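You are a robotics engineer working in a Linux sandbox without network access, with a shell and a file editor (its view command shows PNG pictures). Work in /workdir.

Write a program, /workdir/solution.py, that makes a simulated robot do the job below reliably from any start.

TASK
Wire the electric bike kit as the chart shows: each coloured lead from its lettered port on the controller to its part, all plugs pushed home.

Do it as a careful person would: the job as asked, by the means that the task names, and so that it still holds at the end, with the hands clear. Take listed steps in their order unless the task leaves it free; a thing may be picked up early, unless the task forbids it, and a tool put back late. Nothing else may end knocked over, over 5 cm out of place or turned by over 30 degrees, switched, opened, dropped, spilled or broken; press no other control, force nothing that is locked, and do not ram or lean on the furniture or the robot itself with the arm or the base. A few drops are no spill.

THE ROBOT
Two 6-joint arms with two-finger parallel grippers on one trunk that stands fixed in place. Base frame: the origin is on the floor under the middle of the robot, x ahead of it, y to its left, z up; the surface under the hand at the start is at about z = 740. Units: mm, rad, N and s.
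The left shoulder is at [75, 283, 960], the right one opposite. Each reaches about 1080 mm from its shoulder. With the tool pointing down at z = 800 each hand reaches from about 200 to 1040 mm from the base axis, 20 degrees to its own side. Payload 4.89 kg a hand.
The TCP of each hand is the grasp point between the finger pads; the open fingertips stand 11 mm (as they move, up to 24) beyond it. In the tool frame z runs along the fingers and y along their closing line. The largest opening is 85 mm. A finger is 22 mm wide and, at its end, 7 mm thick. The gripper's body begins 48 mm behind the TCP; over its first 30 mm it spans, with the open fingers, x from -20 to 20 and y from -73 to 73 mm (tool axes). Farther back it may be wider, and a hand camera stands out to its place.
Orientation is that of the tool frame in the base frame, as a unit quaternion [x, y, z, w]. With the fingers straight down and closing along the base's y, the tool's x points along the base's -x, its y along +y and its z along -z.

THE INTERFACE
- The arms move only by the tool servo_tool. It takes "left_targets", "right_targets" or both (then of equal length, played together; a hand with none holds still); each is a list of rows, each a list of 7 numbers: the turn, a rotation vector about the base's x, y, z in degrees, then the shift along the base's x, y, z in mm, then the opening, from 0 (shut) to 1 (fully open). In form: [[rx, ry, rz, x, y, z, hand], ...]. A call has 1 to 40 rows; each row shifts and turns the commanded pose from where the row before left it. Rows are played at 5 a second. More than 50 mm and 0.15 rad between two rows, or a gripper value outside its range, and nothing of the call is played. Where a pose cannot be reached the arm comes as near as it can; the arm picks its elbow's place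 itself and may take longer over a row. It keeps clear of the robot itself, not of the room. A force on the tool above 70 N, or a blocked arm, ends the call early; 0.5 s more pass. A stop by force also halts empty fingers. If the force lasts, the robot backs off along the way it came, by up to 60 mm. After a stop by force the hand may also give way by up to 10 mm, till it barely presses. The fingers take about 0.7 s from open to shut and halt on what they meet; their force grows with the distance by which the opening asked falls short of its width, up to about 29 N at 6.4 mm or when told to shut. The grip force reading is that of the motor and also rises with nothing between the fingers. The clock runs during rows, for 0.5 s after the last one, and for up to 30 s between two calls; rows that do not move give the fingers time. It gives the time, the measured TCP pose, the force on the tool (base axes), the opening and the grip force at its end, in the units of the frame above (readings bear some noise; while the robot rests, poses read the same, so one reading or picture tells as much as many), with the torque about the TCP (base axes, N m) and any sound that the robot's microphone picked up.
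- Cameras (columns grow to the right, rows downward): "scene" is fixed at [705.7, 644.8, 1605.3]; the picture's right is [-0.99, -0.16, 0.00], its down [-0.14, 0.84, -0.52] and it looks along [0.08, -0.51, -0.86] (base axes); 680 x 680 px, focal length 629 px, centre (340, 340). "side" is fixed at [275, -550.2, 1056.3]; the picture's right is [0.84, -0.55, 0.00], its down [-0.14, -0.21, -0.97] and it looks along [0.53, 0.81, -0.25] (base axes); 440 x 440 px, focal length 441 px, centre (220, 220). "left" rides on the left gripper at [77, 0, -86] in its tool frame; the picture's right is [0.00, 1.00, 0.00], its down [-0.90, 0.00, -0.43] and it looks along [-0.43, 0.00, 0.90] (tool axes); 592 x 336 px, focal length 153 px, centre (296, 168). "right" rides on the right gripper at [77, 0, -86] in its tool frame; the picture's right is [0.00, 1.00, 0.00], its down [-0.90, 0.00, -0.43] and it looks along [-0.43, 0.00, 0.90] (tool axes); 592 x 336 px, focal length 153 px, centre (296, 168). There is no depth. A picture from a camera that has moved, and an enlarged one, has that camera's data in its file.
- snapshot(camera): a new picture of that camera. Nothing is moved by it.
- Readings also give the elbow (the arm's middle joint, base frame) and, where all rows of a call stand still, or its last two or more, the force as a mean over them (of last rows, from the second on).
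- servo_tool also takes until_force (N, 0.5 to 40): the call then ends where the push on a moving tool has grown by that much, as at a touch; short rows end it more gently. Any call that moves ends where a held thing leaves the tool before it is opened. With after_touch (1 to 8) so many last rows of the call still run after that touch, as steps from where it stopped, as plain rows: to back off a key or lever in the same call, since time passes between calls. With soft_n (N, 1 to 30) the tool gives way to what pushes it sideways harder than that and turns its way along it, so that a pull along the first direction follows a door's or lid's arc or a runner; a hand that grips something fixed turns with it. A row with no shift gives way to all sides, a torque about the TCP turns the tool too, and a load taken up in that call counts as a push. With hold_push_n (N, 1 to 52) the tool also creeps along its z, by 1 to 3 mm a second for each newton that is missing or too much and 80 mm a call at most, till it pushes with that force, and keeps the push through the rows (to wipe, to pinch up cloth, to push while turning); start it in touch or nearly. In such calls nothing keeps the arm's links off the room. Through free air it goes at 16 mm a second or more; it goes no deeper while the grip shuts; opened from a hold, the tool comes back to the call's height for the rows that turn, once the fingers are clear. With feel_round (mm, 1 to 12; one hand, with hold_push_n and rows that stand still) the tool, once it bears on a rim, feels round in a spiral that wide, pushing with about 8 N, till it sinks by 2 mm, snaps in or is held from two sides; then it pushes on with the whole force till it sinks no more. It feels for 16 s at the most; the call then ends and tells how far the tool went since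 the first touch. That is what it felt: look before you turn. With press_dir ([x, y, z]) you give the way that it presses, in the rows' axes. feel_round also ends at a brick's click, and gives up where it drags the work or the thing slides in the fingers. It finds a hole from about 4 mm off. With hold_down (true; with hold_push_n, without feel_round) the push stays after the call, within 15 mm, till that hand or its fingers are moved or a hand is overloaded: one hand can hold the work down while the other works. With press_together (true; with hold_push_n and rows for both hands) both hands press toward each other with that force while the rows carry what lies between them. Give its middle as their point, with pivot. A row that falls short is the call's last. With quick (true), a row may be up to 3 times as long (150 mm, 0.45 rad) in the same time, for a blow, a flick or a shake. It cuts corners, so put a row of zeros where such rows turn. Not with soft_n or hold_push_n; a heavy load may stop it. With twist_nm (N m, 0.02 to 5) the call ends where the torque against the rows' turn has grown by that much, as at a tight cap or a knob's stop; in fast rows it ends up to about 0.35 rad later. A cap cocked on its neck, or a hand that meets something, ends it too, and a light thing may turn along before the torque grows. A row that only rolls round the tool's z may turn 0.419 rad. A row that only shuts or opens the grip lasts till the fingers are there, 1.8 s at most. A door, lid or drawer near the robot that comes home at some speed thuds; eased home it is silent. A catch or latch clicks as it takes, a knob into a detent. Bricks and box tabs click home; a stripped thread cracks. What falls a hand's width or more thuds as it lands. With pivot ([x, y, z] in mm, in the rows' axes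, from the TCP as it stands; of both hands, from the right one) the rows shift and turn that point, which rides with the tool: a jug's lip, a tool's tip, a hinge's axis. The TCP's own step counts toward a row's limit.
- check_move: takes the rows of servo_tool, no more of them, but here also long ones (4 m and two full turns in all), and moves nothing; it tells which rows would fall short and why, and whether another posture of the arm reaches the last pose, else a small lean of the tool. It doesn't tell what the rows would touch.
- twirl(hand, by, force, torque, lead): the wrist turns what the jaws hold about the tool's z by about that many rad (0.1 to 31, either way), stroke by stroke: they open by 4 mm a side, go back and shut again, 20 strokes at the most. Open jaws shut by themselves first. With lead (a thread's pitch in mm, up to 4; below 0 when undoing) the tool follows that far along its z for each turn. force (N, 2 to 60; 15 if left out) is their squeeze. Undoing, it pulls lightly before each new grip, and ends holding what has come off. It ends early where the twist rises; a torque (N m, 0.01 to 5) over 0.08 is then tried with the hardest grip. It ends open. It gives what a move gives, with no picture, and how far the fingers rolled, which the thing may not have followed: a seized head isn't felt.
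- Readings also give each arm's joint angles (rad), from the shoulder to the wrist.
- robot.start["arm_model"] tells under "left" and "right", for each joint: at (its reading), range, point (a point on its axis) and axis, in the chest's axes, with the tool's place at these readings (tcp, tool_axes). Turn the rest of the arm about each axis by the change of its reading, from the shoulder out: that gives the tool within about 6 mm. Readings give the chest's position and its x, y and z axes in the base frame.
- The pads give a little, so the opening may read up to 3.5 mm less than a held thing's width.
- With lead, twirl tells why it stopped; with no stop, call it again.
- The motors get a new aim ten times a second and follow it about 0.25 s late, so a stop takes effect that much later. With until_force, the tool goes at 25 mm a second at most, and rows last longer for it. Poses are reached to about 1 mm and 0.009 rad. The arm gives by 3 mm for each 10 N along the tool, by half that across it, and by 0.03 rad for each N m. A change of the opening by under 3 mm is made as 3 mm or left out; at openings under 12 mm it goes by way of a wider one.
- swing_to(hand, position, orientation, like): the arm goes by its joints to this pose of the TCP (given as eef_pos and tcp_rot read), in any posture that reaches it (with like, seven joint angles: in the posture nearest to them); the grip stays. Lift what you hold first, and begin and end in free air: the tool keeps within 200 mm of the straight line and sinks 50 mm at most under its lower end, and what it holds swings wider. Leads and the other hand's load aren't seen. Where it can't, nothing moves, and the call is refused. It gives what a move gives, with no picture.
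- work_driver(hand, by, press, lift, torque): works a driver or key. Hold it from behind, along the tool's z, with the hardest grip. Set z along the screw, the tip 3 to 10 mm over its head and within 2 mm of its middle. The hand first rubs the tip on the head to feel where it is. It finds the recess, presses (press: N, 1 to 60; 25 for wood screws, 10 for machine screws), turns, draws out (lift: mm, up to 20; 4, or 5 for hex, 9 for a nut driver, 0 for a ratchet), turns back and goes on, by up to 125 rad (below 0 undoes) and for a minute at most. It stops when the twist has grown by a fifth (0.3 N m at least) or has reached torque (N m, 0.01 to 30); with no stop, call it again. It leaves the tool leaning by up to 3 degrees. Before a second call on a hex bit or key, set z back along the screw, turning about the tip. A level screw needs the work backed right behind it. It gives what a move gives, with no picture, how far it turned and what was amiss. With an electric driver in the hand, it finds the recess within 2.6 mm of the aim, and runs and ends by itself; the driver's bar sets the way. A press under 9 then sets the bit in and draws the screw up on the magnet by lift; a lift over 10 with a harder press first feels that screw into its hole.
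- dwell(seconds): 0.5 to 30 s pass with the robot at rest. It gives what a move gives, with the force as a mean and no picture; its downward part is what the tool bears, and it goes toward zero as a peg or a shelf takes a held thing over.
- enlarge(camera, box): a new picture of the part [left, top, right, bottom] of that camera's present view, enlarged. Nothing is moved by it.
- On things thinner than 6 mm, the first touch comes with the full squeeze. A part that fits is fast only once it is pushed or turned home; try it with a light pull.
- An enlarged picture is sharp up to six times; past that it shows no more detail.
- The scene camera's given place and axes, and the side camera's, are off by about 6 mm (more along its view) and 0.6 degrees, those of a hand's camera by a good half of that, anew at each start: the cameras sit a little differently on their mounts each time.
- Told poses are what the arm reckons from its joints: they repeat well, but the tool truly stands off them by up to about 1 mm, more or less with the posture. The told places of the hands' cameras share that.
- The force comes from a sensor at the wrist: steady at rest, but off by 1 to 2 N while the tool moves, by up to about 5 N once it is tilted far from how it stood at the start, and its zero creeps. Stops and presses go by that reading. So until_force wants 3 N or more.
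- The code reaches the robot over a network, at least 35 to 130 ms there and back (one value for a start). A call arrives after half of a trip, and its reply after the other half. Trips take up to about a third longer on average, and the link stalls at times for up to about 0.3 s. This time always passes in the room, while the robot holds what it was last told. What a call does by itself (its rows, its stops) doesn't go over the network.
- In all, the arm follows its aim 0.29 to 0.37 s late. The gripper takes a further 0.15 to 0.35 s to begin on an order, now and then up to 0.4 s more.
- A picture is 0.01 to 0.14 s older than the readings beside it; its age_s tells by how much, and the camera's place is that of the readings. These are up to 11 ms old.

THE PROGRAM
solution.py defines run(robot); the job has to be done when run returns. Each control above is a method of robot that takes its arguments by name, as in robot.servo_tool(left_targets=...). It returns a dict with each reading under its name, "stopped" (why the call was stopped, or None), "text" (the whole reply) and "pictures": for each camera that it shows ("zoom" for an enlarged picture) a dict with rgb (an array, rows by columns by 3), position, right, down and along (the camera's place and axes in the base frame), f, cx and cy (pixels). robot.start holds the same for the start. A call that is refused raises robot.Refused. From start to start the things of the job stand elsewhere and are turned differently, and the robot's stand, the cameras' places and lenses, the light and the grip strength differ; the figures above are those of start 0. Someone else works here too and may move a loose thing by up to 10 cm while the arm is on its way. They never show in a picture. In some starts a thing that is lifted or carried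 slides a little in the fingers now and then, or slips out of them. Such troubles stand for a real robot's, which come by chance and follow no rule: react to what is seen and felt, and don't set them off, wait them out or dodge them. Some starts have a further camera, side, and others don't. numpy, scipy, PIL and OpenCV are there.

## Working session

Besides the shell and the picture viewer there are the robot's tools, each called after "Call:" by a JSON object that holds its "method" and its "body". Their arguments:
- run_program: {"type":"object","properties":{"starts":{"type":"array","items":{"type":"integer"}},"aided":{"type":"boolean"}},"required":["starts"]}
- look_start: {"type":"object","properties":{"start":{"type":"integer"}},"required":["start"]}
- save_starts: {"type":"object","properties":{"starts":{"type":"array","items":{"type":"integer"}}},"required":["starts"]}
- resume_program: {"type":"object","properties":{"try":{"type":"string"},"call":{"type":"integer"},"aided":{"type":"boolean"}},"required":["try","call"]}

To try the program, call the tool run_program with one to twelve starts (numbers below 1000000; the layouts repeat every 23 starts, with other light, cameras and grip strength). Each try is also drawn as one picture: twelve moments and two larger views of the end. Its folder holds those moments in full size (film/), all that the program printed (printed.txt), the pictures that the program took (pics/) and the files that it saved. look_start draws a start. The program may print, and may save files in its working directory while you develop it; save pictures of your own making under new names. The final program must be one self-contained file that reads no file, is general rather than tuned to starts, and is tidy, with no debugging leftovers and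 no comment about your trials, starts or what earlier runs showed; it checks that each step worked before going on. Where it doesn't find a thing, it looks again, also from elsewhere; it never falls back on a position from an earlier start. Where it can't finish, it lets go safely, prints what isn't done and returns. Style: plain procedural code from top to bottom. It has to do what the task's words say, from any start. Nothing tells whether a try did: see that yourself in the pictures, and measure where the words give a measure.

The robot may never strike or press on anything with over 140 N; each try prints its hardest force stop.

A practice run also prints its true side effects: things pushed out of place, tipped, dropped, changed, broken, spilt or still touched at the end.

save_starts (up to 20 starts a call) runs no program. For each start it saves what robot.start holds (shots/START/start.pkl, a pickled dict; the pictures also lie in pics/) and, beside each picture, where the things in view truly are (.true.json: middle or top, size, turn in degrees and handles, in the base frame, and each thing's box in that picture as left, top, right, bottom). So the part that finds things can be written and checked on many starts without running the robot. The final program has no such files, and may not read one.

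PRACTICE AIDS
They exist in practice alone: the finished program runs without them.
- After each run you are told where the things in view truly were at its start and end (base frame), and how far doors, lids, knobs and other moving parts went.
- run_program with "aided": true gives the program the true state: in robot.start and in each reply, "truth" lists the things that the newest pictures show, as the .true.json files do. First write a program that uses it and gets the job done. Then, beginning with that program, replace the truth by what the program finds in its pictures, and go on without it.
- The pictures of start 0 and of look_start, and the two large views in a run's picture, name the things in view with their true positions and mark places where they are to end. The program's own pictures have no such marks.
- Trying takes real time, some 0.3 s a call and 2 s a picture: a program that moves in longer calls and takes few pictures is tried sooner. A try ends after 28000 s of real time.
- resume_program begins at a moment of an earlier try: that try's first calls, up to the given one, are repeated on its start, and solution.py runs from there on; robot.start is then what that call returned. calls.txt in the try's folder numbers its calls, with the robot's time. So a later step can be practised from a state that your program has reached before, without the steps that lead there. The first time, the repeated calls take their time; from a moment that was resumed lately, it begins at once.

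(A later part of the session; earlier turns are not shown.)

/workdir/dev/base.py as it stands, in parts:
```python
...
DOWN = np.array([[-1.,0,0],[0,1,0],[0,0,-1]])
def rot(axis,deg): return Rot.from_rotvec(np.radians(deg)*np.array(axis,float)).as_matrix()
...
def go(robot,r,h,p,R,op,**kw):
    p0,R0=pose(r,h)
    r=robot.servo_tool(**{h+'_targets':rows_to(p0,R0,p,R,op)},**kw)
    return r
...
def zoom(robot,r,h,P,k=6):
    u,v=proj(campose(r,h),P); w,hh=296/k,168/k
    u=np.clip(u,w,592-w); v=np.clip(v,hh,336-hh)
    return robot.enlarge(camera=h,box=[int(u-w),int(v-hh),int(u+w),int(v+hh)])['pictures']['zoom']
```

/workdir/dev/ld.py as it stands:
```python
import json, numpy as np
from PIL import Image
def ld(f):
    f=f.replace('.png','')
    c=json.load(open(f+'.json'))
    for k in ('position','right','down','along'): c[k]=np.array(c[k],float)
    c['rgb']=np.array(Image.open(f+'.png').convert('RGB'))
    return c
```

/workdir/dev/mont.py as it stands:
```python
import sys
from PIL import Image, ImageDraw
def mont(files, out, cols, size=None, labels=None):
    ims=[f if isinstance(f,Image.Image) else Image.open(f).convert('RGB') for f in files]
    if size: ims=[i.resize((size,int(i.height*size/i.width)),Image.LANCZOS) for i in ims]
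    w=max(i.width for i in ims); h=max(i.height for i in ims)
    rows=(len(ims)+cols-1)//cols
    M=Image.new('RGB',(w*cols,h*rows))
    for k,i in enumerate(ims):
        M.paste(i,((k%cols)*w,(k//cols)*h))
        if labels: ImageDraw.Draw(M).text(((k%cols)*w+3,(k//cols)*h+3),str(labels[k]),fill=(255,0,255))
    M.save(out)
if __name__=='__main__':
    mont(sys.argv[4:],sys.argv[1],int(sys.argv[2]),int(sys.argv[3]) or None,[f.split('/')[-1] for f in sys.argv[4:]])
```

View /workdir/v/a.png

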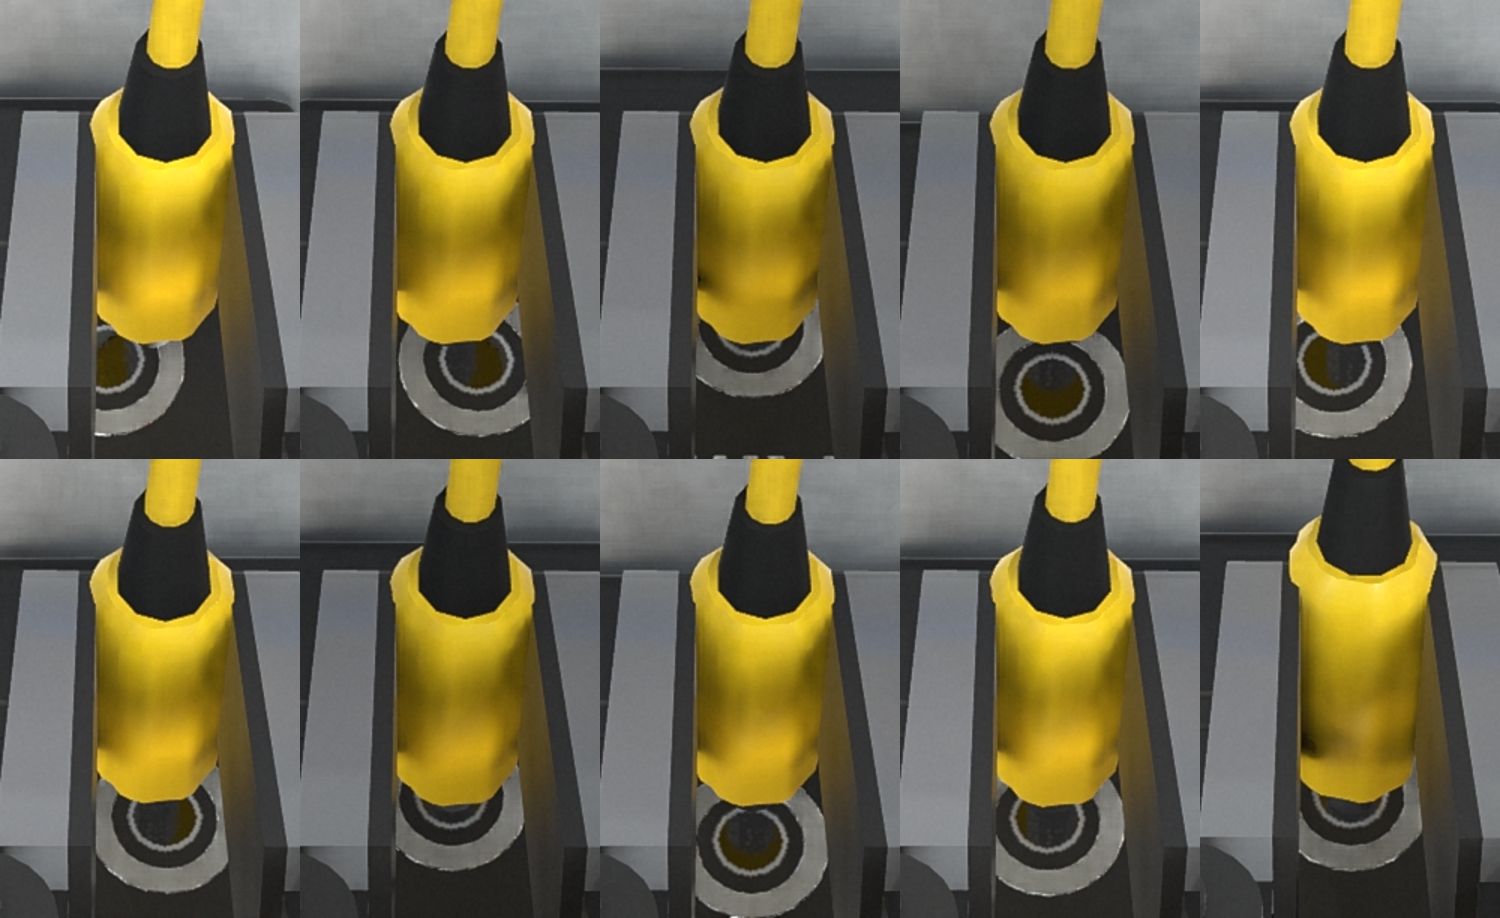

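```bash
cd /workdir; cat dev/base.py > solution.py; cat >> solution.py <<'E'
def T(yaw,tilt): return rot([0,0,1],yaw)@rot([0,1,0],-tilt)@DOWN
def show(tag,r): print(tag,r['time_s'],r['right_eef_pos'],r['right_force'],r['right_opening'],[l[:300] for l in r['text'].split('\n') if not l.startswith(('left','right_','chest','time_s','right j','stopped in row'))])
def run(robot):
    r=robot.dwell(seconds=.5)
    h='right'; R=T(0,22)
    p0=np.array([813.85,-48.6,793.9])
    for dy,dz in ((0,6),(0,5),(0,4),(0,3),(1,3.5),(-1,3.5),(2,3.5),(-2,3.5),(0,3.5)):
        r=go(robot,r,h,p0+[-3,dy,dz],R,0)
        r=go(robot,r,h,p0+[-3,dy,dz],R,0)
        r=robot.servo_tool(right_targets=[[0,0,0,1,0,0,0]]*12,until_force=4)
        show(f'{dy},{dz}',r)
        r=robot.servo_tool(right_targets=[[0,0,0,-8,0,0,0]])
    r=go(robot,r,h,p0+[-2,1.5,1.5],R,0)
    r=robot.servo_tool(right_targets=[[0,0,0,0,0,0,0]]*3,hold_push_n=18,feel_round=4,press_dir=[1,0,0])
    show('feel',r); print(r['stopped'])
    zoom(robot,r,h,np.array(r['right_eef_pos'])+[15,0,-21])
    for k in range(10):
        r=robot.servo_tool(right_targets=[[0,0,0,1,0,0,0]]+[[0,0,0,0,0,0,0]]*2)
        show('push',r)
        if r['right_force'][0]<-28: break
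    zoom(robot,r,h,np.array(r['right_eef_pos'])+[15,0,-21])
    for k in range(16):
        r=robot.servo_tool(right_targets=[[0,0,0,-1,0,0,0]]+[[0,0,0,0,0,0,0]]*2)
        show('pull',r)
E
```

```text
(no output)
```

Call:
{"method": "resume_program", "body": {"try": "005_start0", "call": 35}}

```text
start 0: the program ran to its end; ended at 104 s after 66 calls; force stops 0; side effects: ebike yellow lead b is still touched; picture: runs/007_start0/film.png
truly, at the start (base frame, mm): green lead middle [743.0, 218.0, 747.0]; green plug middle [731.0, 427.0, 746.0], turned -177.0 degrees; green plug middle [765.0, 9.0, 746.0], turned -174.0 degrees; yellow lead middle [665.0, 49.0, 742.0]; yellow plug middle [648.0, 258.0, 746.0], turned 5.0 degrees; yellow plug middle [682.0, -160.0, 746.0], turned 5.0 degrees; red lead middle [764.0, 122.0, 744.0]; red plug middle [759.0, 328.0, 746.0], turned 13.0 degrees; red plug middle [730.0, -84.0, 746.0], turned -7.0 degrees; blue lead middle [763.0, 106.0, 742.0]; blue plug middle [700.0, 305.0, 746.0], turned 17.0 degrees; blue plug middle [808.0, -98.0, 746.0], turned 12.0 degrees
truly, at the end (base frame, mm): green lead middle [743.0, 218.0, 747.0]; green plug middle [731.0, 427.0, 746.0], turned -177.0 degrees; green plug middle [765.0, 9.0, 746.0], turned -174.0 degrees; yellow lead middle [686.0, 60.0, 751.0]; yellow plug middle [649.0, 254.0, 746.0], turned 2.0 degrees; yellow plug middle [825.0, -50.0, 777.0], turned 90.0 degrees; red lead middle [764.0, 122.0, 744.0]; red plug middle [759.0, 328.0, 746.0], turned 13.0 degrees; red plug middle [730.0, -84.0, 746.0], turned -7.0 degrees; blue lead middle [763.0, 106.0, 742.0]; blue plug middle [700.0, 305.0, 746.0], turned 17.0 degrees; blue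 plug middle [808.0, -98.0, 746.0], turned 12.0 degrees; wiring chart middle [1171.0, 107.0, 873.0], turned -102.0 degrees
0,6 30.0 [814.4, -48.7, 799.2] [-0.3, 0.9, -2.2] 12.8 []
0,5 34.8 [815.7, -48.8, 798.4] [-0.6, 1.1, -1.4] 13.2 []
0,4 39.0 [813.9, -48.7, 797.7] [-0.4, 0.6, -2.0] 13.2 []
0,3 43.2 [813.4, -49.7, 797.1] [-0.9, -1.2, -1.5] 12.4 []
1,3.5 47.5 [814.7, -49.1, 797.3] [-1.1, -1.6, -1.6] 12.4 []
-1,3.5 52.4 [815.5, -49.2, 797.6] [-1.0, 1.3, -1.7] 12.4 []
2,3.5 56.8 [814.2, -48.8, 797.1] [-2.0, -1.7, -1.4] 12.0 []
-2,3.5 61.6 [815.4, -49.4, 797.4] [-0.7, 2.1, -1.7] 12.0 []
0,3.5 65.9 [813.5, -49.2, 797.1] [-0.3, 0.8, -1.4] 12.0 []
feel 72.3 [824.1, -48.7, 797.8] [-2.8, 0.4, -0.8] 12.0 ['the right tool went since the first touch: [10.2, -1.8, 2.9]', 'heard: snap']
stopped in row 3 (right hand): it sank and bears again, or is held from two sides; the commanded pose is now the measured one
push 73.6 [824.1, -48.7, 797.8] [-4.7, -0.2, -1.0] 12.0 []
push 74.9 [824.2, -48.6, 797.9] [-7.6, -0.6, -0.3] 12.0 []
push 76.2 [824.2, -48.6, 798.0] [-10.8, -1.8, 0.3] 12.0 []
push 77.5 [824.3, -48.7, 798.0] [-13.8, -0.6, 0.7] 12.0 []
push 78.8 [824.3, -48.6, 798.1] [-17.0, -1.3, 0.9] 12.0 []
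push 80.1 [824.4, -48.6, 798.1] [-20.4, -2.0, 1.4] 12.0 []
push 81.4 [824.4, -48.6, 798.2] [-23.1, -3.0, 2.1] 12.0 []
push 82.6 [824.5, -48.5, 798.2] [-25.9, -3.7, 2.6] 12.0 []
push 83.9 [824.6, -48.9, 798.0] [-28.2, -2.5, 2.0] 12.0 []
pull 85.3 [824.6, -48.8, 797.8] [-26.2, -3.9, 2.4] 12.0 []
pull 86.5 [824.5, -48.9, 797.7] [-23.0, -3.4, 2.1] 12.0 []
pull 87.8 [824.5, -48.9, 797.7] [-20.2, -2.2, 1.4] 12.0 []
pull 89.1 [824.5, -48.9, 797.6] [-16.8, -1.1, 1.0] 12.0 []
pull 90.3 [824.4, -49.0, 797.5] [-13.6, -0.5, 0.5] 12.0 []
pull 91.6 [824.4, -48.9, 797.5] [-10.3, -1.9, -0.3] 12.0 []
pull 92.9 [824.4, -48.7, 797.3] [-7.8, -0.6, -0.6] 12.0 []
pull 94.2 [824.4, -48.8, 797.2] [-4.3, -0.1, -0.8] 12.0 []
pull 95.4 [824.3, -48.8, 797.2] [-1.3, 0.6, -1.4] 12.0 []
pull 96.7 [824.3, -48.9, 797.1] [2.1, 1.7, -1.8] 12.0 []
pull 98.0 [824.2, -48.9, 797.1] [6.0, 3.1, -3.7] 12.0 []
pull 99.2 [823.6, -48.9, 797.0] [8.3, 1.8, -3.7] 12.0 []
pull 100.5 [823.1, -48.9, 797.0] [8.3, 1.5, -3.4] 12.0 []
pull 101.8 [821.4, -48.9, 797.1] [8.9, 1.8, -3.7] 12.0 []
pull 103.1 [821.0, -48.9, 797.1] [8.6, 1.6, -3.4] 12.0 []
pull 104.4 [816.7, -48.6, 797.4] [-1.5, -0.4, -3.4] 12.0 ['heard: pop']
```

```bash
cd /workdir; cat runs/007_start0/printed.txt
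```

```text
0,6 30.0 [814.4, -48.7, 799.2] [-0.3, 0.9, -2.2] 12.8 []
0,5 34.8 [815.7, -48.8, 798.4] [-0.6, 1.1, -1.4] 13.2 []
0,4 39.0 [813.9, -48.7, 797.7] [-0.4, 0.6, -2.0] 13.2 []
0,3 43.2 [813.4, -49.7, 797.1] [-0.9, -1.2, -1.5] 12.4 []
1,3.5 47.5 [814.7, -49.1, 797.3] [-1.1, -1.6, -1.6] 12.4 []
-1,3.5 52.4 [815.5, -49.2, 797.6] [-1.0, 1.3, -1.7] 12.4 []
2,3.5 56.8 [814.2, -48.8, 797.1] [-2.0, -1.7, -1.4] 12.0 []
-2,3.5 61.6 [815.4, -49.4, 797.4] [-0.7, 2.1, -1.7] 12.0 []
0,3.5 65.9 [813.5, -49.2, 797.1] [-0.3, 0.8, -1.4] 12.0 []
feel 72.3 [824.1, -48.7, 797.8] [-2.8, 0.4, -0.8] 12.0 ['the right tool went since the first touch: [10.2, -1.8, 2.9]', 'heard: snap']
stopped in row 3 (right hand): it sank and bears again, or is held from two sides; the commanded pose is now the measured one
push 73.6 [824.1, -48.7, 797.8] [-4.7, -0.2, -1.0] 12.0 []
push 74.9 [824.2, -48.6, 797.9] [-7.6, -0.6, -0.3] 12.0 []
push 76.2 [824.2, -48.6, 798.0] [-10.8, -1.8, 0.3] 12.0 []
push 77.5 [824.3, -48.7, 798.0] [-13.8, -0.6, 0.7] 12.0 []
push 78.8 [824.3, -48.6, 798.1] [-17.0, -1.3, 0.9] 12.0 []
push 80.1 [824.4, -48.6, 798.1] [-20.4, -2.0, 1.4] 12.0 []
push 81.4 [824.4, -48.6, 798.2] [-23.1, -3.0, 2.1] 12.0 []
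push 82.6 [824.5, -48.5, 798.2] [-25.9, -3.7, 2.6] 12.0 []
push 83.9 [824.6, -48.9, 798.0] [-28.2, -2.5, 2.0] 12.0 []
pull 85.3 [824.6, -48.8, 797.8] [-26.2, -3.9, 2.4] 12.0 []
pull 86.5 [824.5, -48.9, 797.7] [-23.0, -3.4, 2.1] 12.0 []
pull 87.8 [824.5, -48.9, 797.7] [-20.2, -2.2, 1.4] 12.0 []
pull 89.1 [824.5, -48.9, 797.6] [-16.8, -1.1, 1.0] 12.0 []
pull 90.3 [824.4, -49.0, 797.5] [-13.6, -0.5, 0.5] 12.0 []
pull 91.6 [824.4, -48.9, 797.5] [-10.3, -1.9, -0.3] 12.0 []
pull 92.9 [824.4, -48.7, 797.3] [-7.8, -0.6, -0.6] 12.0 []
pull 94.2 [824.4, -48.8, 797.2] [-4.3, -0.1, -0.8] 12.0 []
pull 95.4 [824.3, -48.8, 797.2] [-1.3, 0.6, -1.4] 12.0 []
pull 96.7 [824.3, -48.9, 797.1] [2.1, 1.7, -1.8] 12.0 []
pull 98.0 [824.2, -48.9, 797.1] [6.0, 3.1, -3.7] 12.0 []
pull 99.2 [823.6, -48.9, 797.0] [8.3, 1.8, -3.7] 12.0 []
pull 100.5 [823.1, -48.9, 797.0] [8.3, 1.5, -3.4] 12.0 []
pull 101.8 [821.4, -48.9, 797.1] [8.9, 1.8, -3.7] 12.0 []
pull 103.1 [821.0, -48.9, 797.1] [8.6, 1.6, -3.4] 12.0 []
pull 104.4 [816.7, -48.6, 797.4] [-1.5, -0.4, -3.4] 12.0 ['heard: pop']
```

```bash
cd /workdir; mkdir -p src; cat > src/10_base.py <<'E'
"""Wire the electric bike kit: each coloured lead from its controller port to its part."""
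import itertools

import cv2
import numpy as np
from scipy import ndimage, optimize
from scipy.spatial import cKDTree
from scipy.spatial.transform import Rotation

HANDS = {"left": 1, "right": -1}
UP = np.array([0.0, 0.0, 1.0])
TOOL_DOWN = np.diag([-1.0, 1.0, -1.0])
CAMERA_AT = np.array([77.0, 0.0, -86.0])
CAMERA_AXES = np.array([[0, 1, 0], [-0.9033, 0, -0.429], [-0.429, 0, 0.9033]]).T
VIEW_SIZE = np.array([592, 336])
VIEW_FOCUS = 153.0
FULL_OPEN = 85.0
BENCH_ABOUT = 740.0

# The kit and the fingers, in mm.
RING_RADIUS, RING_BAND = 6.86, 2.75
PLUG_RADIUS, PIN_TIP, PIN_LENGTH = 6.4, 25.0, 10.0
FINGER_TIP, FINGER_HALF, FINGER_THICK = 24.5, 11.0, 7.0
TILT = 20.0


# ---------------------------------------------------------------- geometry

def unit(v):
    return v / np.linalg.norm(v, axis=-1, keepdims=True)


def heading(yaw, pitch=0.0):
    """The unit vector at that yaw and pitch, in degrees."""
    yaw, pitch = np.radians(yaw), np.radians(pitch)
    return np.array([np.cos(yaw) * np.cos(pitch), np.sin(yaw) * np.cos(pitch), np.sin(pitch)])


def yaw_of(v):
    return np.degrees(np.arctan2(v[1], v[0]))


def wrap(angle):
    return (angle + 180.0) % 360.0 - 180.0


def tool_axes(yaw, tilt, lean=0.0):
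    """A hand that points down, tilted towards its heading and leant to its right."""
    return Rotation.from_euler("ZXY", [yaw, lean, -tilt], degrees=True).as_matrix() @ TOOL_DOWN


def tool_angles(axes):
    yaw, lean, tilt = Rotation.from_matrix(axes @ TOOL_DOWN).as_euler("ZXY", degrees=True)
    return np.array([yaw, -tilt, lean])


# ---------------------------------------------------------------- moving

def note(state, reply):
    """Keep a reply's readings and the sounds that came with it."""
    state["now"] = reply
    state["heard"] += [line for line in reply["text"].splitlines() if line.startswith("heard")]
    return reply


def tool_pose(state, hand):
    now = state["now"]
    return np.array(now[hand + "_eef_pos"], float), Rotation.from_quat(now[hand + "_tcp_rot"]).as_matrix()


def route_rows(state, hand, route, step):
    """Rows that take the hand through the poses (position, angles) of a route."""
    place, axes = tool_pose(state, hand)
    angles, rows = tool_angles(axes), []
    for goal, goal_angles in route:
        turn = np.append(goal_angles, 0.0)[:3] - angles
        count = int(max(1, np.ceil(np.linalg.norm(goal - place) / step), np.ceil(np.linalg.norm(turn) / 7.5)))
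        for k in range(1, count + 1):
            turned = tool_axes(*(angles + turn * k / count))
            spin = Rotation.from_matrix(turned @ axes.T).as_rotvec(degrees=True)
            rows.append([*spin, *((goal - place) / count)])
            axes = turned
        place, angles = np.array(goal, float), angles + turn
    return rows


def play(robot, state, rows, **options):
    """Play rows for one hand or both, each at its present opening; False if they were cut short."""
    count = max(len(r) for r in rows.values())
    for first in range(0, count, 40):
        targets = {}
        for hand, own in rows.items():
            own = (own + [[0] * 6] * count)[first:min(first + 40, count)]
            targets[hand + "_targets"] = [[*map(float, row), state["opening"][hand] / FULL_OPEN] for row in own]
        if note(state, robot.servo_tool(**targets, **options))["stopped"]:
            return False
    return True


def move(robot, state, routes, step=45.0, rest=0, **options):
    rows = {hand: route_rows(state, hand, route, step) + [[0] * 6] * rest for hand, route in routes.items()}
    return play(robot, state, rows, **options)


def shift(robot, state, hand, by, step=45.0, rest=0, **options):
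    count = int(max(1, np.ceil(np.linalg.norm(by) / step)))
    rows = [[0, 0, 0, *(np.array(by) / count)]] * count + [[0] * 6] * rest
    return play(robot, state, {hand: rows}, **options)


def set_opening(robot, state, hand, opening):
    state["opening"][hand] = float(opening)
    play(robot, state, {hand: [[0] * 6] * 3})
    return state["now"][hand + "_opening"]


def parking(hand):
    return np.array([520.0, 480.0 * HANDS[hand], BENCH_ABOUT + 250]), (0, 0)


def other(hand):
    return "right" if hand == "left" else "left"


# ---------------------------------------------------------------- cameras

def mounted(picture, error):
    """A picture as a camera, with the error of its mount (shift, turn) taken out."""
    axes = np.column_stack([picture[k] for k in ("right", "down", "along")]).astype(float)
    return {"rgb": picture.get("rgb"), "f": picture["f"], "centre": np.array([picture["cx"], picture["cy"]]),
            "eye": np.array(picture["position"], float) + axes @ error[:3],
            "axes": axes @ Rotation.from_rotvec(error[3:]).as_matrix(), "told": picture}


def project(camera, points):
    local = (np.asarray(points) - camera["eye"]) @ camera["axes"]
    return camera["centre"] + camera["f"] * local[..., :2] / np.maximum(local[..., 2:], 1.0)


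def rays(camera, pixels):
    local = (np.asarray(pixels) - camera["centre"]) / camera["f"]
    return local @ camera["axes"][:, :2].T + camera["axes"][:, 2]


def on_plane(camera, pixels, point, normal):
    ray = rays(camera, pixels)
    return camera["eye"] + ray * (((point - camera["eye"]) @ normal) / (ray @ normal))[..., None]


def sample(image, pixels):
    where = [pixels[..., 1] - 0.5, pixels[..., 0] - 0.5]
    return ndimage.map_coordinates(image, where, order=1, mode="nearest")


def look(robot, state, hand, point, zoom):
    """An enlarged picture from the hand's camera, centred on a point."""
    place, axes = tool_pose(state, hand)
    error = state["mount"][hand]
    local = (point - place - axes @ CAMERA_AT) @ axes @ CAMERA_AXES - error[:3]
    half = VIEW_SIZE / 2 / zoom
    middle = np.clip(VIEW_SIZE / 2 + VIEW_FOCUS * local[:2] / max(local[2], 1.0), half, VIEW_SIZE - half)
    box = [int(round(v)) for v in (*(middle - half), *(middle + half))]
    return mounted(robot.enlarge(camera=hand, box=box)["pictures"]["zoom"], error)


def pose_to_see(point, distance, yaw, dip, tilt):
    """The hand's pose that puts its camera at that distance from a point, looking along yaw and dip."""
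    eye = point - distance * heading(yaw, -dip)
    return eye - tool_axes(yaw, tilt) @ CAMERA_AT, (yaw, tilt)
E
cat > src/20_sockets.py <<'E'


# ---------------------------------------------------------------- sockets

def fit_ring(camera, centre, inward):
    """The middle of the white ring near a guess, from its known size; None if no ring fits."""
    grey = camera["rgb"].astype(np.float32).mean(2)
    angles = np.linspace(0, 2 * np.pi, 48, endpoint=False)[:, None]
    spokes = np.cos(angles) * np.cross(UP, inward) + np.sin(angles) * UP
    radii = np.arange(4.3, 9.5, 0.05)
    for _ in range(4):
        profile = sample(grey, project(camera, centre + spokes[:, None] * radii[:, None]))
        dark, light = np.percentile(profile, [15, 80])
        white = np.clip(2 * (profile - dark) / max(light - dark, 1.0) - 0.5, 0, 1)
        good = (white[:, 0] < 0.3) & (white[:, -1] < 0.3) & (abs(white.sum(1) * 0.05 - RING_BAND) < 0.5)
        if good.sum() < 14 or light - dark < 25:
            return None
        middles = white[good] @ radii / white[good].sum(1)
        pixels = project(camera, centre + spokes[good] * middles[:, None])
        fit = optimize.least_squares(
            lambda c: np.linalg.norm(on_plane(camera, pixels, c, inward) - c, axis=1) - RING_RADIUS,
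            centre, loss="soft_l1", f_scale=0.1)
        centre = fit.x
    if good.sum() < 26 or fit.fun.std() > 0.2:
        return None
    return centre, good.mean()


def find_rings(camera, inward):
    """The whole socket rings that a picture shows."""
    grey = cv2.GaussianBlur(camera["rgb"].astype(np.float32).mean(2), (0, 0), 0.6)
    size = (int(camera["f"] / 60) * 2 + 3,) * 2
    dark, light = ndimage.minimum_filter(grey, size), ndimage.maximum_filter(grey, size)
    mask = ((grey > (dark + light) / 2) & (light - dark > 30)).astype(np.uint8)
    outlines, family = cv2.findContours(mask, cv2.RETR_CCOMP, cv2.CHAIN_APPROX_NONE)
    found = []
    for k, outline in enumerate(outlines):
        if family[0, k, 2] < 0 or not 30 < len(outline) < 500:
            continue
        pixels = outline[:, 0] + 0.5
        flat = on_plane(camera, pixels, camera["eye"] + 100 * inward, inward)
        middle = (flat.max(0) + flat.min(0)) / 2
        radius = np.linalg.norm(flat - middle, axis=1)
        if radius.std() > 0.1 * radius.mean() or (rays(camera, pixels) @ inward).min() < 0.1:
            continue
        scale = (RING_RADIUS + RING_BAND / 2) / radius.mean() / (1 + np.pi / len(outline))
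        ring = fit_ring(camera, camera["eye"] + (middle - camera["eye"]) * scale, inward)
        if ring and ring[1] > 0.8 and 15 < ring[0][2] - BENCH_ABOUT < 70:
            found.append(ring[0])
    return found


def clusters(points, within):
    groups = []
    for point in points:
        near = [g for g in groups if np.linalg.norm(np.median(g, 0) - point) < within]
        if near:
            near[0].append(point)
        else:
            groups.append([point])
    return [np.median(g, 0) for g in groups]


def row_normal(sockets):
    """The level direction into the faces of a row of sockets."""
    slope = np.polyfit([s[1] for s in sockets], [s[0] for s in sockets], 1)[0]
    return unit(np.array([1.0, -slope, 0.0]))


def search_sockets(robot, state):
    """Sweep both cameras along the bench until all eight sockets are seen; left to right."""
    rings, inward = [], heading(0)
    for ahead, aside, high in ((700, 170, 160), (740, 300, 140), (650, 130, 130), (780, 200, 170)):
        move(robot, state, {hand: [(np.array([ahead, side * aside, BENCH_ABOUT + high]), (0, 45))]
                            for hand, side in HANDS.items()}, rest=2)
        for hand, side in HANDS.items():
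            for across in (-170, 0, 170):
                target = np.array([ahead + 160, side * aside + across, BENCH_ABOUT + 35])
                rings += find_rings(look(robot, state, hand, target, 3.5), inward)
        sockets = clusters(rings, 18)
        if len(sockets) >= 3:
            inward = row_normal(sockets)
        if len(sockets) == 8:
            return sorted(sockets, key=lambda s: -s[1])
    return None


def calibrate(robot, state, hand, ports, inward):
    """Find the error of a camera's mount by seeing the controller's ports from several sides."""
    middle, ahead, seen = np.mean(ports, 0), yaw_of(inward), []
    side = HANDS[hand]
    for yaw, dip, tilt in ((0, 25, 50), (-40, 32, 42), (-15, 55, 15), (25, 45, 25), (0, 35, 35)):
        pose = pose_to_see(middle, 250, ahead + side * yaw, dip, tilt)
        move(robot, state, {hand: [pose], other(hand): [parking(other(hand))]}, rest=3)
        camera = look(robot, state, hand, middle, 5)
        for ring in find_rings(camera, inward):
            gaps = np.linalg.norm(np.array(ports) - ring, axis=1)
            if gaps.min() < 17:
                seen.append((camera["told"], gaps.argmin(), (ring - camera["eye"]) @ camera["axes"]))

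    def misfit(x):
        out = [x[:3] / 40, x[3:6] * 8, (x[6:] - np.ravel(ports)) / 100]
        for picture, port, local in seen:
            camera = mounted(picture, x[:6])
            gap = (x[6:].reshape(-1, 3)[port] - camera["eye"]) @ camera["axes"] - local
            out.append(gap - 0.75 * (gap @ unit(local)) * unit(local))
        return np.concatenate(out)

    fit = optimize.least_squares(misfit, np.r_[np.zeros(6), np.ravel(ports)], loss="soft_l1", f_scale=0.3)
    state["mount"][hand] = fit.x[:6]
    print("DBG calib", hand, len(seen), fit.x[:6].round(4).tolist(), fit.fun.std().round(3), fit.x[6:].round(1).tolist())
    return len(seen) >= 10
E
cat > dev/t2.py <<'E'
import sys,glob; sys.path.insert(0,'dev')
from ld import *
exec(open('src/10_base.py').read()+open('src/20_sockets.py').read())
np.set_printoptions(suppress=True,precision=1)
for f in sorted(glob.glob('runs/003_start0/pics/*zoom.png')+glob.glob('runs/005_start0/pics/*zoom.png')):
    print(f,find_rings(mounted(ld(f),np.zeros(6)),heading(0)))
E
python3 dev/t2.py
cat src/10_base.py src/20_sockets.py > solution.py; cat >> solution.py <<'E'
def run(robot):
    state={"now":robot.start,"heard":[],"opening":{h:85. for h in HANDS},"mount":{h:np.zeros(6) for h in HANDS}}
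    sockets=search_sockets(robot,state)
    print('DBG sockets',np.round(sockets,1).tolist())
    inward=row_normal(sockets)
    for hand in HANDS: calibrate(robot,state,hand,sockets[2:6],inward)
    mid=np.mean(sockets,0); along=np.cross(UP,inward); mid[2]=740
    for back,aside in ((170,150),(90,280)):
        move(robot,state,{h:[(mid-back*inward+s*aside*along+300*UP-tool_axes(yaw_of(inward),0)@CAMERA_AT,(yaw_of(inward),0))] for h,s in HANDS.items()},rest=2)
        for h,s in HANDS.items():
            look(robot,state,h,mid-120*inward+s*aside*along,1.8)
E
```

```text
runs/003_start0/pics/004_zoom.png [array([847. , 270.7, 778. ]), array([847.6, 130. , 776.8]), array([846.3,  93.5, 778.2]), array([846.6,  57.5, 777.9]), array([ 847.9, -149.4,  775.6])]
runs/003_start0/pics/005_zoom.png [array([845.9, 129.1, 779.1]), array([846. ,  93.2, 779. ]), array([846.5,  57.3, 778.2])]
runs/003_start0/pics/009_zoom.png [array([847. ,  92.4, 777.9]), array([846.9,  56.4, 777.8])]
runs/003_start0/pics/010_zoom.png [array([847.2,  92.6, 778.4]), array([846.7,  56.5, 778.6])]
runs/003_start0/pics/013_zoom.png [array([844.7, 164.7, 779.5]), array([845.5,  93. , 779.2]), array([845.3,  57. , 779.1])]
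runs/003_start0/pics/014_zoom.png [array([845.5,  93. , 779. ]), array([845.5,  57. , 778.9])]
runs/003_start0/pics/017_zoom.png [array([ 845.9, -149.1,  778.7])]
runs/003_start0/pics/018_zoom.png [array([ 846.4, -148.8,  778.5])]
runs/003_start0/pics/022_zoom.png []
runs/003_start0/pics/023_zoom.png []
runs/005_start0/pics/004_zoom.png [array([ 845.1, -147.8,  777.6]), array([844.9, -42.9, 777.6])]
runs/005_start0/pics/005_zoom.png [array([ 845. , -148.1,  778.2]), array([843.4,  57.7, 778.9]), array([844.8, -43.1, 778.2])]
runs/005_start0/pics/006_zoom.png [array([844.6, -43.1, 778.4]), array([842.8, 165.8, 779.2]), array([841.9, 129. , 779.7]), array([842.7,  93.5, 779.3]), array([843.5,  57.8, 778.9])]
runs/005_start0/pics/007_zoom.png [array([843. , 166. , 778.9]), array([841.8, 129. , 779.5]), array([842.7,  93.6, 779.1]), array([843.1,  57.8, 778.9])]
runs/005_start0/pics/008_zoom.png [array([843.7,  58. , 778.6]), array([843.3, -43. , 778.9]), array([ 845.9, -148.3,  777.5]), array([842. , 165.2, 779.4]), array([843.4, 130.1, 778.7]), array([843. ,  93.7, 779. ])]
runs/005_start0/pics/012_zoom.png [array([845.3,  92.9, 778.8]), array([845.6,  57. , 778.6])]
runs/005_start0/pics/015_zoom.png [array([845.2, 128.7, 779.3]), array([845.7,  92.8, 779. ]), array([845.6,  56.9, 778.9])]
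runs/005_start0/pics/019_zoom.png [array([845.1, 129.1, 778.9]), array([845.5,  93.2, 778.6]), array([845.3,  57.2, 778.6])]
runs/005_start0/pics/022_zoom.png [array([845.1, 128.9, 779.1]), array([845.8,  93.1, 778.6]), array([845.4,  57. , 778.8])]
runs/005_start0/pics/027_zoom.png []
runs/005_start0/pics/029_zoom.png []
runs/005_start0/pics/031_zoom.png []
runs/005_start0/pics/038_zoom.png [array([845.8, -44.1, 777.6])]
```

Call:
{"method": "run_program", "body": {"starts": [0,1,2,3]}}

```text
start 0: the program ran to its end; ended at 35 s after 33 calls; force stops 0; side effects: none; picture: runs/008_start0/film.png
truly, at the start (base frame, mm): green lead middle [743.0, 218.0, 747.0]; green plug middle [731.0, 427.0, 746.0], turned -177.0 degrees; green plug middle [765.0, 9.0, 746.0], turned -174.0 degrees; yellow lead middle [665.0, 49.0, 742.0]; yellow plug middle [648.0, 258.0, 746.0], turned 5.0 degrees; yellow plug middle [682.0, -160.0, 746.0], turned 5.0 degrees; red lead middle [764.0, 122.0, 744.0]; red plug middle [759.0, 328.0, 746.0], turned 13.0 degrees; red plug middle [730.0, -84.0, 746.0], turned -7.0 degrees; blue lead middle [763.0, 106.0, 742.0]; blue plug middle [700.0, 305.0, 746.0], turned 17.0 degrees; blue plug middle [808.0, -98.0, 746.0], turned 12.0 degrees
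truly, at the end (base frame, mm): green lead middle [743.0, 218.0, 747.0]; green plug middle [731.0, 427.0, 746.0], turned -177.0 degrees; green plug middle [765.0, 9.0, 746.0], turned -174.0 degrees; yellow lead middle [665.0, 49.0, 742.0]; yellow plug middle [648.0, 258.0, 746.0], turned 5.0 degrees; yellow plug middle [682.0, -160.0, 746.0], turned 5.0 degrees; red lead middle [764.0, 122.0, 744.0]; red plug middle [759.0, 328.0, 746.0], turned 13.0 degrees; red plug middle [730.0, -84.0, 746.0], turned -7.0 degrees; blue lead middle [763.0, 106.0, 742.0]; blue plug middle [700.0, 305.0, 746.0], turned 17.0 degrees; blue plug middle [808.0, -98.0, 746.0], turned 12.0 degrees
DBG sockets [[842.5, 360.7, 774.7], [843.1, 264.1, 775.2], [844.5, 160.4, 775.5], [844.6, 124.4, 775.8], [845.0, 88.4, 775.8], [844.8, 52.6, 776.2], [843.8, -43.4, 778.5], [844.1, -148.0, 778.3]]
DBG calib left 16 [-2.2745, 1.0271, 2.8224, 0.0009, 0.0018, 0.0089] 0.097 [847.0, 158.8, 776.1, 847.3, 122.9, 775.8, 847.4, 87.0, 775.7, 847.6, 51.0, 775.6]
DBG calib right 16 [-3.5412, -2.7623, 3.0024, 0.0007, -0.0093, -0.0131] 0.065 [845.6, 159.3, 774.1, 845.7, 123.4, 774.5, 845.9, 87.4, 774.9, 846.1, 51.5, 775.3]

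start 1: the program ran to its end; ended at 39 s after 33 calls; force stops 0; side effects: none; picture: runs/008_start1/film.png
truly, at the start (base frame, mm): green lead middle [801.0, 31.0, 742.0]; green plug middle [808.0, 240.0, 746.0], turned -2.0 degrees; green plug middle [793.0, -179.0, 746.0], turned -2.0 degrees; yellow lead middle [684.0, -133.0, 742.0]; yellow plug middle [666.0, 76.0, 746.0], turned 5.0 degrees; yellow plug middle [706.0, -342.0, 746.0], turned 5.0 degrees; red lead middle [761.0, -58.0, 742.0]; red plug middle [789.0, 150.0, 746.0], turned -8.0 degrees; red plug middle [733.0, -266.0, 746.0], turned -8.0 degrees; blue lead middle [713.0, 37.0, 743.0]; blue plug middle [728.0, 244.0, 746.0], turned -6.0 degrees; blue plug middle [742.0, -167.0, 750.0], turned 22.0 degrees
truly, at the end (base frame, mm): green lead middle [801.0, 31.0, 742.0]; green plug middle [808.0, 240.0, 746.0], turned -2.0 degrees; green plug middle [793.0, -179.0, 746.0], turned -2.0 degrees; yellow lead middle [684.0, -133.0, 742.0]; yellow plug middle [666.0, 76.0, 746.0], turned 5.0 degrees; yellow plug middle [706.0, -342.0, 746.0], turned 5.0 degrees; red lead middle [761.0, -58.0, 742.0]; red plug middle [789.0, 150.0, 746.0], turned -8.0 degrees; red plug middle [733.0, -266.0, 746.0], turned -8.0 degrees; blue lead middle [713.0, 37.0, 743.0]; blue plug middle [728.0, 244.0, 746.0], turned -6.0 degrees; blue plug middle [742.0, -167.0, 750.0], turned 22.0 degrees; wiring chart middle [1153.0, -43.0, 873.0], turned -96.0 degrees
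DBG sockets [[847.5, 208.5, 775.4], [848.2, 111.7, 775.3], [846.2, 9.4, 775.5], [843.8, -25.4, 775.8], [843.5, -61.7, 775.9], [843.7, -97.5, 775.7], [841.7, -198.7, 776.2], [842.2, -303.9, 775.6]]
DBG calib left 18 [0.009, -0.5736, -0.7318, -0.0017, 0.0037, -0.0027] 0.107 [847.4, 8.5, 775.3, 847.6, -27.5, 775.5, 847.9, -63.5, 775.4, 848.1, -99.5, 775.5]
DBG calib right 13 [-2.5833, 0.7137, 5.4739, 0.0001, 0.0038, -0.0116] 0.086 [847.4, 8.2, 773.7, 847.7, -27.8, 774.0, 848.2, -63.9, 774.1, 848.4, -100.0, 774.4]

start 2: the program ran to its end; ended at 37 s after 33 calls; force stops 0; side effects: none; picture: runs/008_start2/film.png
truly, at the start (base frame, mm): green lead middle [773.0, 67.0, 743.0]; green plug middle [766.0, 276.0, 746.0], turned -4.0 degrees; green plug middle [813.0, -137.0, 746.0], turned 19.0 degrees; yellow lead middle [642.0, 90.0, 742.0]; yellow plug middle [665.0, 299.0, 746.0], turned -6.0 degrees; yellow plug middle [620.0, -118.0, 746.0], turned -6.0 degrees; red lead middle [800.0, -42.0, 742.0]; red plug middle [805.0, 168.0, 746.0], turned -3.0 degrees; red plug middle [791.0, -251.0, 746.0], turned -1.0 degrees; blue lead middle [732.0, -42.0, 742.0]; blue plug middle [711.0, 167.0, 746.0], turned 6.0 degrees; blue plug middle [752.0, -251.0, 746.0], turned 6.0 degrees
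truly, at the end (base frame, mm): green lead middle [773.0, 67.0, 743.0]; green plug middle [766.0, 276.0, 746.0], turned -4.0 degrees; green plug middle [813.0, -137.0, 746.0], turned 19.0 degrees; yellow lead middle [642.0, 90.0, 742.0]; yellow plug middle [665.0, 299.0, 746.0], turned -6.0 degrees; yellow plug middle [620.0, -118.0, 746.0], turned -6.0 degrees; red lead middle [800.0, -42.0, 742.0]; red plug middle [805.0, 168.0, 746.0], turned -3.0 degrees; red plug middle [791.0, -251.0, 746.0], turned -1.0 degrees; blue lead middle [732.0, -42.0, 742.0]; blue plug middle [711.0, 167.0, 746.0], turned 6.0 degrees; blue plug middle [752.0, -251.0, 746.0], turned 6.0 degrees; wiring chart middle [1098.0, -77.0, 873.0], turned -82.0 degrees
DBG sockets [[851.8, 262.8, 772.7], [851.4, 165.4, 773.3], [851.5, 60.5, 773.9], [852.3, 24.7, 773.6], [845.1, -13.1, 774.4], [837.1, -51.3, 775.5], [837.3, -152.1, 775.1], [837.5, -256.9, 774.9]]
DBG calib left 15 [-1.3153, 2.6455, -4.0543, 0.0078, -0.0065, -0.0004] 0.258 [847.3, 58.6, 775.4, 847.3, 22.6, 775.5, 847.6, -13.4, 775.4, 848.6, -49.9, 775.0]
DBG calib right 12 [2.4595, 0.0309, 6.2738, -0.0207, -0.0033, -0.0066] 0.126 [845.6, 58.4, 777.5, 846.1, 22.5, 777.5, 846.7, -13.7, 777.3, 846.8, -49.7, 777.5]

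start 3: the program ran to its end; ended at 37 s after 33 calls; force stops 0; side effects: none; picture: runs/008_start3/film.png
truly, at the start (base frame, mm): green lead middle [787.0, 198.0, 742.0]; green plug middle [786.0, 407.0, 746.0], turned 0.0 degrees; green plug middle [787.0, -12.0, 746.0], turned 0.0 degrees; yellow lead middle [687.0, -7.0, 742.0]; yellow plug middle [695.0, 202.0, 746.0], turned -2.0 degrees; yellow plug middle [679.0, -217.0, 746.0], turned -2.0 degrees; red lead middle [859.0, 183.0, 742.0]; red plug middle [866.0, 392.0, 746.0], turned -5.0 degrees; red plug middle [821.0, -19.0, 746.0], turned -23.0 degrees; blue lead middle [844.0, 15.0, 748.0]; blue plug middle [860.0, 223.0, 750.0], turned 172.0 degrees; blue plug middle [830.0, -194.0, 746.0], turned 176.0 degrees
truly, at the end (base frame, mm): green lead middle [787.0, 198.0, 742.0]; green plug middle [786.0, 407.0, 746.0], turned 0.0 degrees; green plug middle [787.0, -12.0, 746.0], turned 0.0 degrees; yellow lead middle [687.0, -7.0, 742.0]; yellow plug middle [695.0, 202.0, 746.0], turned -2.0 degrees; yellow plug middle [679.0, -217.0, 746.0], turned -2.0 degrees; red lead middle [859.0, 183.0, 742.0]; red plug middle [866.0, 392.0, 746.0], turned -5.0 degrees; red plug middle [821.0, -19.0, 746.0], turned -23.0 degrees; blue lead middle [844.0, 15.0, 748.0]; blue plug middle [860.0, 223.0, 750.0], turned 172.0 degrees; blue plug middle [830.0, -194.0, 746.0], turned 176.0 degrees; wiring chart middle [1193.0, -27.0, 873.0], turned -88.0 degrees
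DBG sockets [[899.1, 360.4, 775.8], [897.7, 262.8, 775.9], [898.6, 159.1, 775.2], [898.5, 123.1, 775.2], [899.0, 86.9, 775.0], [898.5, 51.0, 774.8], [902.1, -51.9, 777.7], [900.8, -157.1, 777.8]]
DBG calib left 19 [1.8116, 0.0275, -0.2036, -0.0005, -0.0005, 0.0062] 0.084 [898.5, 161.3, 776.0, 898.5, 125.3, 775.5, 898.2, 89.4, 775.2, 898.1, 53.4, 774.8]
DBG calib right 18 [0.6866, -1.9514, -1.8776, 0.0005, 0.0033, -0.0012] 0.088 [899.2, 158.9, 776.5, 899.0, 122.9, 776.6, 899.0, 86.8, 776.6, 899.1, 50.9, 776.5]
```

```bash
cd /workdir; cat > dev/t3.py <<'E'
import sys,glob; sys.path.insert(0,'dev')
from ld import *
exec(open('src/10_base.py').read()+open('src/20_sockets.py').read())
np.set_printoptions(suppress=True,precision=3,linewidth=200)
for st in range(4):
  fs=sorted(glob.glob(f'runs/008_start{st}/pics/*zoom.png'))
  socks=np.array(eval(open(f'runs/008_start{st}/printed.txt').readline()[12:]))
  for hand,idx in (('left',[0,1,2,6,7,8,9,10,16,18]),('right',[3,4,5,11,12,13,14,15,17,19])):
    seen=[]
    for i in idx:
        cam=mounted(ld(fs[i]),np.zeros(6))
        for r in find_rings(cam,heading(0)):
            g=np.linalg.norm(socks-r,axis=1)
            if g.min()<20: seen.append((cam['told'],g.argmin(),(r-cam['eye'])@cam['axes']))
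    for mode in (0,1,2,3):
        def misfit(x):
            out=[x[:3]/100,x[3:6]*2,(x[9:]-socks.ravel())/100,[x[6]*(1000 if mode==0 else 1),x[7]*(1000 if mode<2 else 1),x[8]*(1000 if mode<3 else 1)]]
            for p,k,l in seen:
                cam=mounted(p,x[:6]); l=l*[1,1,1+x[6]]*(1+x[7]); rr=(l[0]**2+l[1]**2)/l[2]**2; l=l*[1+x[8]*rr,1+x[8]*rr,1]
                gap=(x[9:].reshape(-1,3)[k]-cam['eye'])@cam['axes']-l
                out.append(gap-.85*(gap@unit(l))*unit(l))
            return np.concatenate(out)
        f=optimize.least_squares(misfit,np.r_[np.zeros(9),socks.ravel()],loss='soft_l1',f_scale=.3)
        print(st,hand,len(seen),mode,f.x[:9].round(4),f.fun[33:].std().round(3),f.x[9:].reshape(-1,3)[3].round(1))
E
python3 dev/t3.py; python3 dev/mont.py v/a.png 4 480 $(ls runs/008_start2/pics/*zoom.png)
```

```text
0 left 32 0 [-1.721 -0.442  2.622 -0.003  0.     0.003 -0.    -0.    -0.   ] 0.167 [847.2 122.9 775. ]
0 left 32 1 [-2.255 -0.702  5.945 -0.002  0.002  0.002 -0.013 -0.    -0.   ] 0.157 [847.1 122.8 774.7]
0 left 32 2 [-1.146 -1.019  5.55  -0.005 -0.003  0.003 -0.007 -0.005 -0.   ] 0.144 [847.2 122.8 775.3]
0 left 32 3 [-0.549 -2.026  6.975 -0.009 -0.005  0.005 -0.014 -0.005 -0.016] 0.132 [847.2 122.7 775.4]
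0 right 28 0 [-5.081 -4.316  2.051 -0.008 -0.006 -0.001 -0.    -0.     0.   ] 0.117 [845.6 123.1 775.6]
0 right 28 1 [-4.878 -3.987  4.153 -0.007 -0.007 -0.001 -0.008 -0.     0.   ] 0.115 [845.6 123.1 775.6]
0 right 28 2 [-4.911 -4.     4.185 -0.007 -0.006 -0.001 -0.008 -0.     0.   ] 0.115 [845.6 123.1 775.7]
0 right 28 3 [-4.323 -4.484  5.004 -0.008 -0.009 -0.001 -0.011 -0.001  0.003] 0.11 [845.6 123.1 775.5]
1 left 31 0 [ 0.746  0.17  -0.701  0.001  0.001  0.    -0.     0.     0.   ] 0.112 [847.7 -27.4 775.5]
1 left 31 1 [ 0.599  0.327  1.284  0.002  0.002 -0.    -0.007  0.     0.   ] 0.109 [847.7 -27.4 775.4]
1 left 31 2 [ 0.508  0.328  0.95   0.002  0.002 -0.    -0.006  0.001  0.   ] 0.109 [847.7 -27.4 775.4]
1 left 31 3 [ 0.213  0.073  0.798  0.001  0.003 -0.    -0.005 -0.     0.003] 0.105 [847.7 -27.4 775.4]
1 right 33 0 [-1.528  1.103  5.258  0.    -0.    -0.005 -0.    -0.    -0.   ] 0.193 [847.9 -27.5 774.4]
1 right 33 1 [-0.838  0.966 10.981  0.001 -0.003 -0.005 -0.022 -0.    -0.   ] 0.174 [847.8 -27.5 774.2]
1 right 33 2 [-2.135  0.465 10.307 -0.002  0.003 -0.005 -0.015 -0.006 -0.   ] 0.152 [847.7 -27.5 774.7]
1 right 33 3 [-2.483  0.603 10.758 -0.002  0.004 -0.005 -0.018 -0.006 -0.007] 0.146 [847.7 -27.5 774.8]
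2 left 25 0 [-3.515  0.845 -4.469  0.001  0.003  0.004 -0.    -0.    -0.   ] 0.087 [847.3  23.1 775.5]
2 left 25 1 [-4.477  0.12   1.07  -0.002  0.007  0.005 -0.022 -0.    -0.   ] 0.079 [847.2  23.  775.5]
2 left 25 2 [-2.56   0.424 -2.624 -0.001 -0.001  0.004 -0.004 -0.005 -0.   ] 0.06 [847.3  22.9 775.7]
2 left 25 3 [-2.258  0.401 -2.587 -0.001 -0.002  0.004 -0.004 -0.005 -0.003] 0.058 [847.3  22.9 775.7]
2 right 32 0 [ 3.16   3.854  7.712  0.001 -0.002 -0.    -0.    -0.    -0.   ] 0.124 [846.4  23.7 776. ]
2 right 32 1 [ 3.278  3.923  9.219  0.001 -0.002  0.    -0.006 -0.    -0.   ] 0.12 [846.4  23.7 776. ]
2 right 32 2 [ 3.258  3.914  9.25   0.001 -0.002  0.    -0.006 -0.    -0.   ] 0.12 [846.4  23.7 776. ]
2 right 32 3 [ 3.073  3.989  9.613  0.002 -0.002  0.    -0.007  0.    -0.002] 0.118 [846.4  23.7 776. ]
3 left 35 0 [ 1.067 -1.238 -0.497 -0.004  0.003 -0.001  0.     0.    -0.   ] 0.087 [898.1 125.3 775.2]
3 left 35 1 [ 1.132 -1.152 -1.123 -0.004  0.003 -0.001  0.002  0.    -0.   ] 0.086 [898.2 125.3 775.3]
3 left 35 2 [ 1.05  -1.095 -1.161 -0.004  0.004 -0.001  0.002  0.001 -0.   ] 0.085 [898.2 125.3 775.2]
3 left 35 3 [ 0.96  -1.115 -0.818 -0.004  0.004 -0.001 -0.001  0.002 -0.005] 0.084 [898.1 125.3 775.2]
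3 right 32 0 [ 0.831 -1.456 -1.962  0.003  0.003 -0.001 -0.    -0.    -0.   ] 0.168 [899.  122.8 776.4]
3 right 32 1 [ 1.349 -1.574  0.869  0.003  0.001 -0.001 -0.01  -0.    -0.   ] 0.158 [899.  122.9 776.3]
3 right 32 2 [ 1.167 -1.619  1.062  0.003  0.001 -0.001 -0.01  -0.001  0.   ] 0.156 [899.  122.9 776.4]
3 right 32 3 [ 1.228 -1.645  1.089  0.003  0.001 -0.001 -0.01  -0.002  0.   ] 0.155 [899.  122.9 776.4]
```

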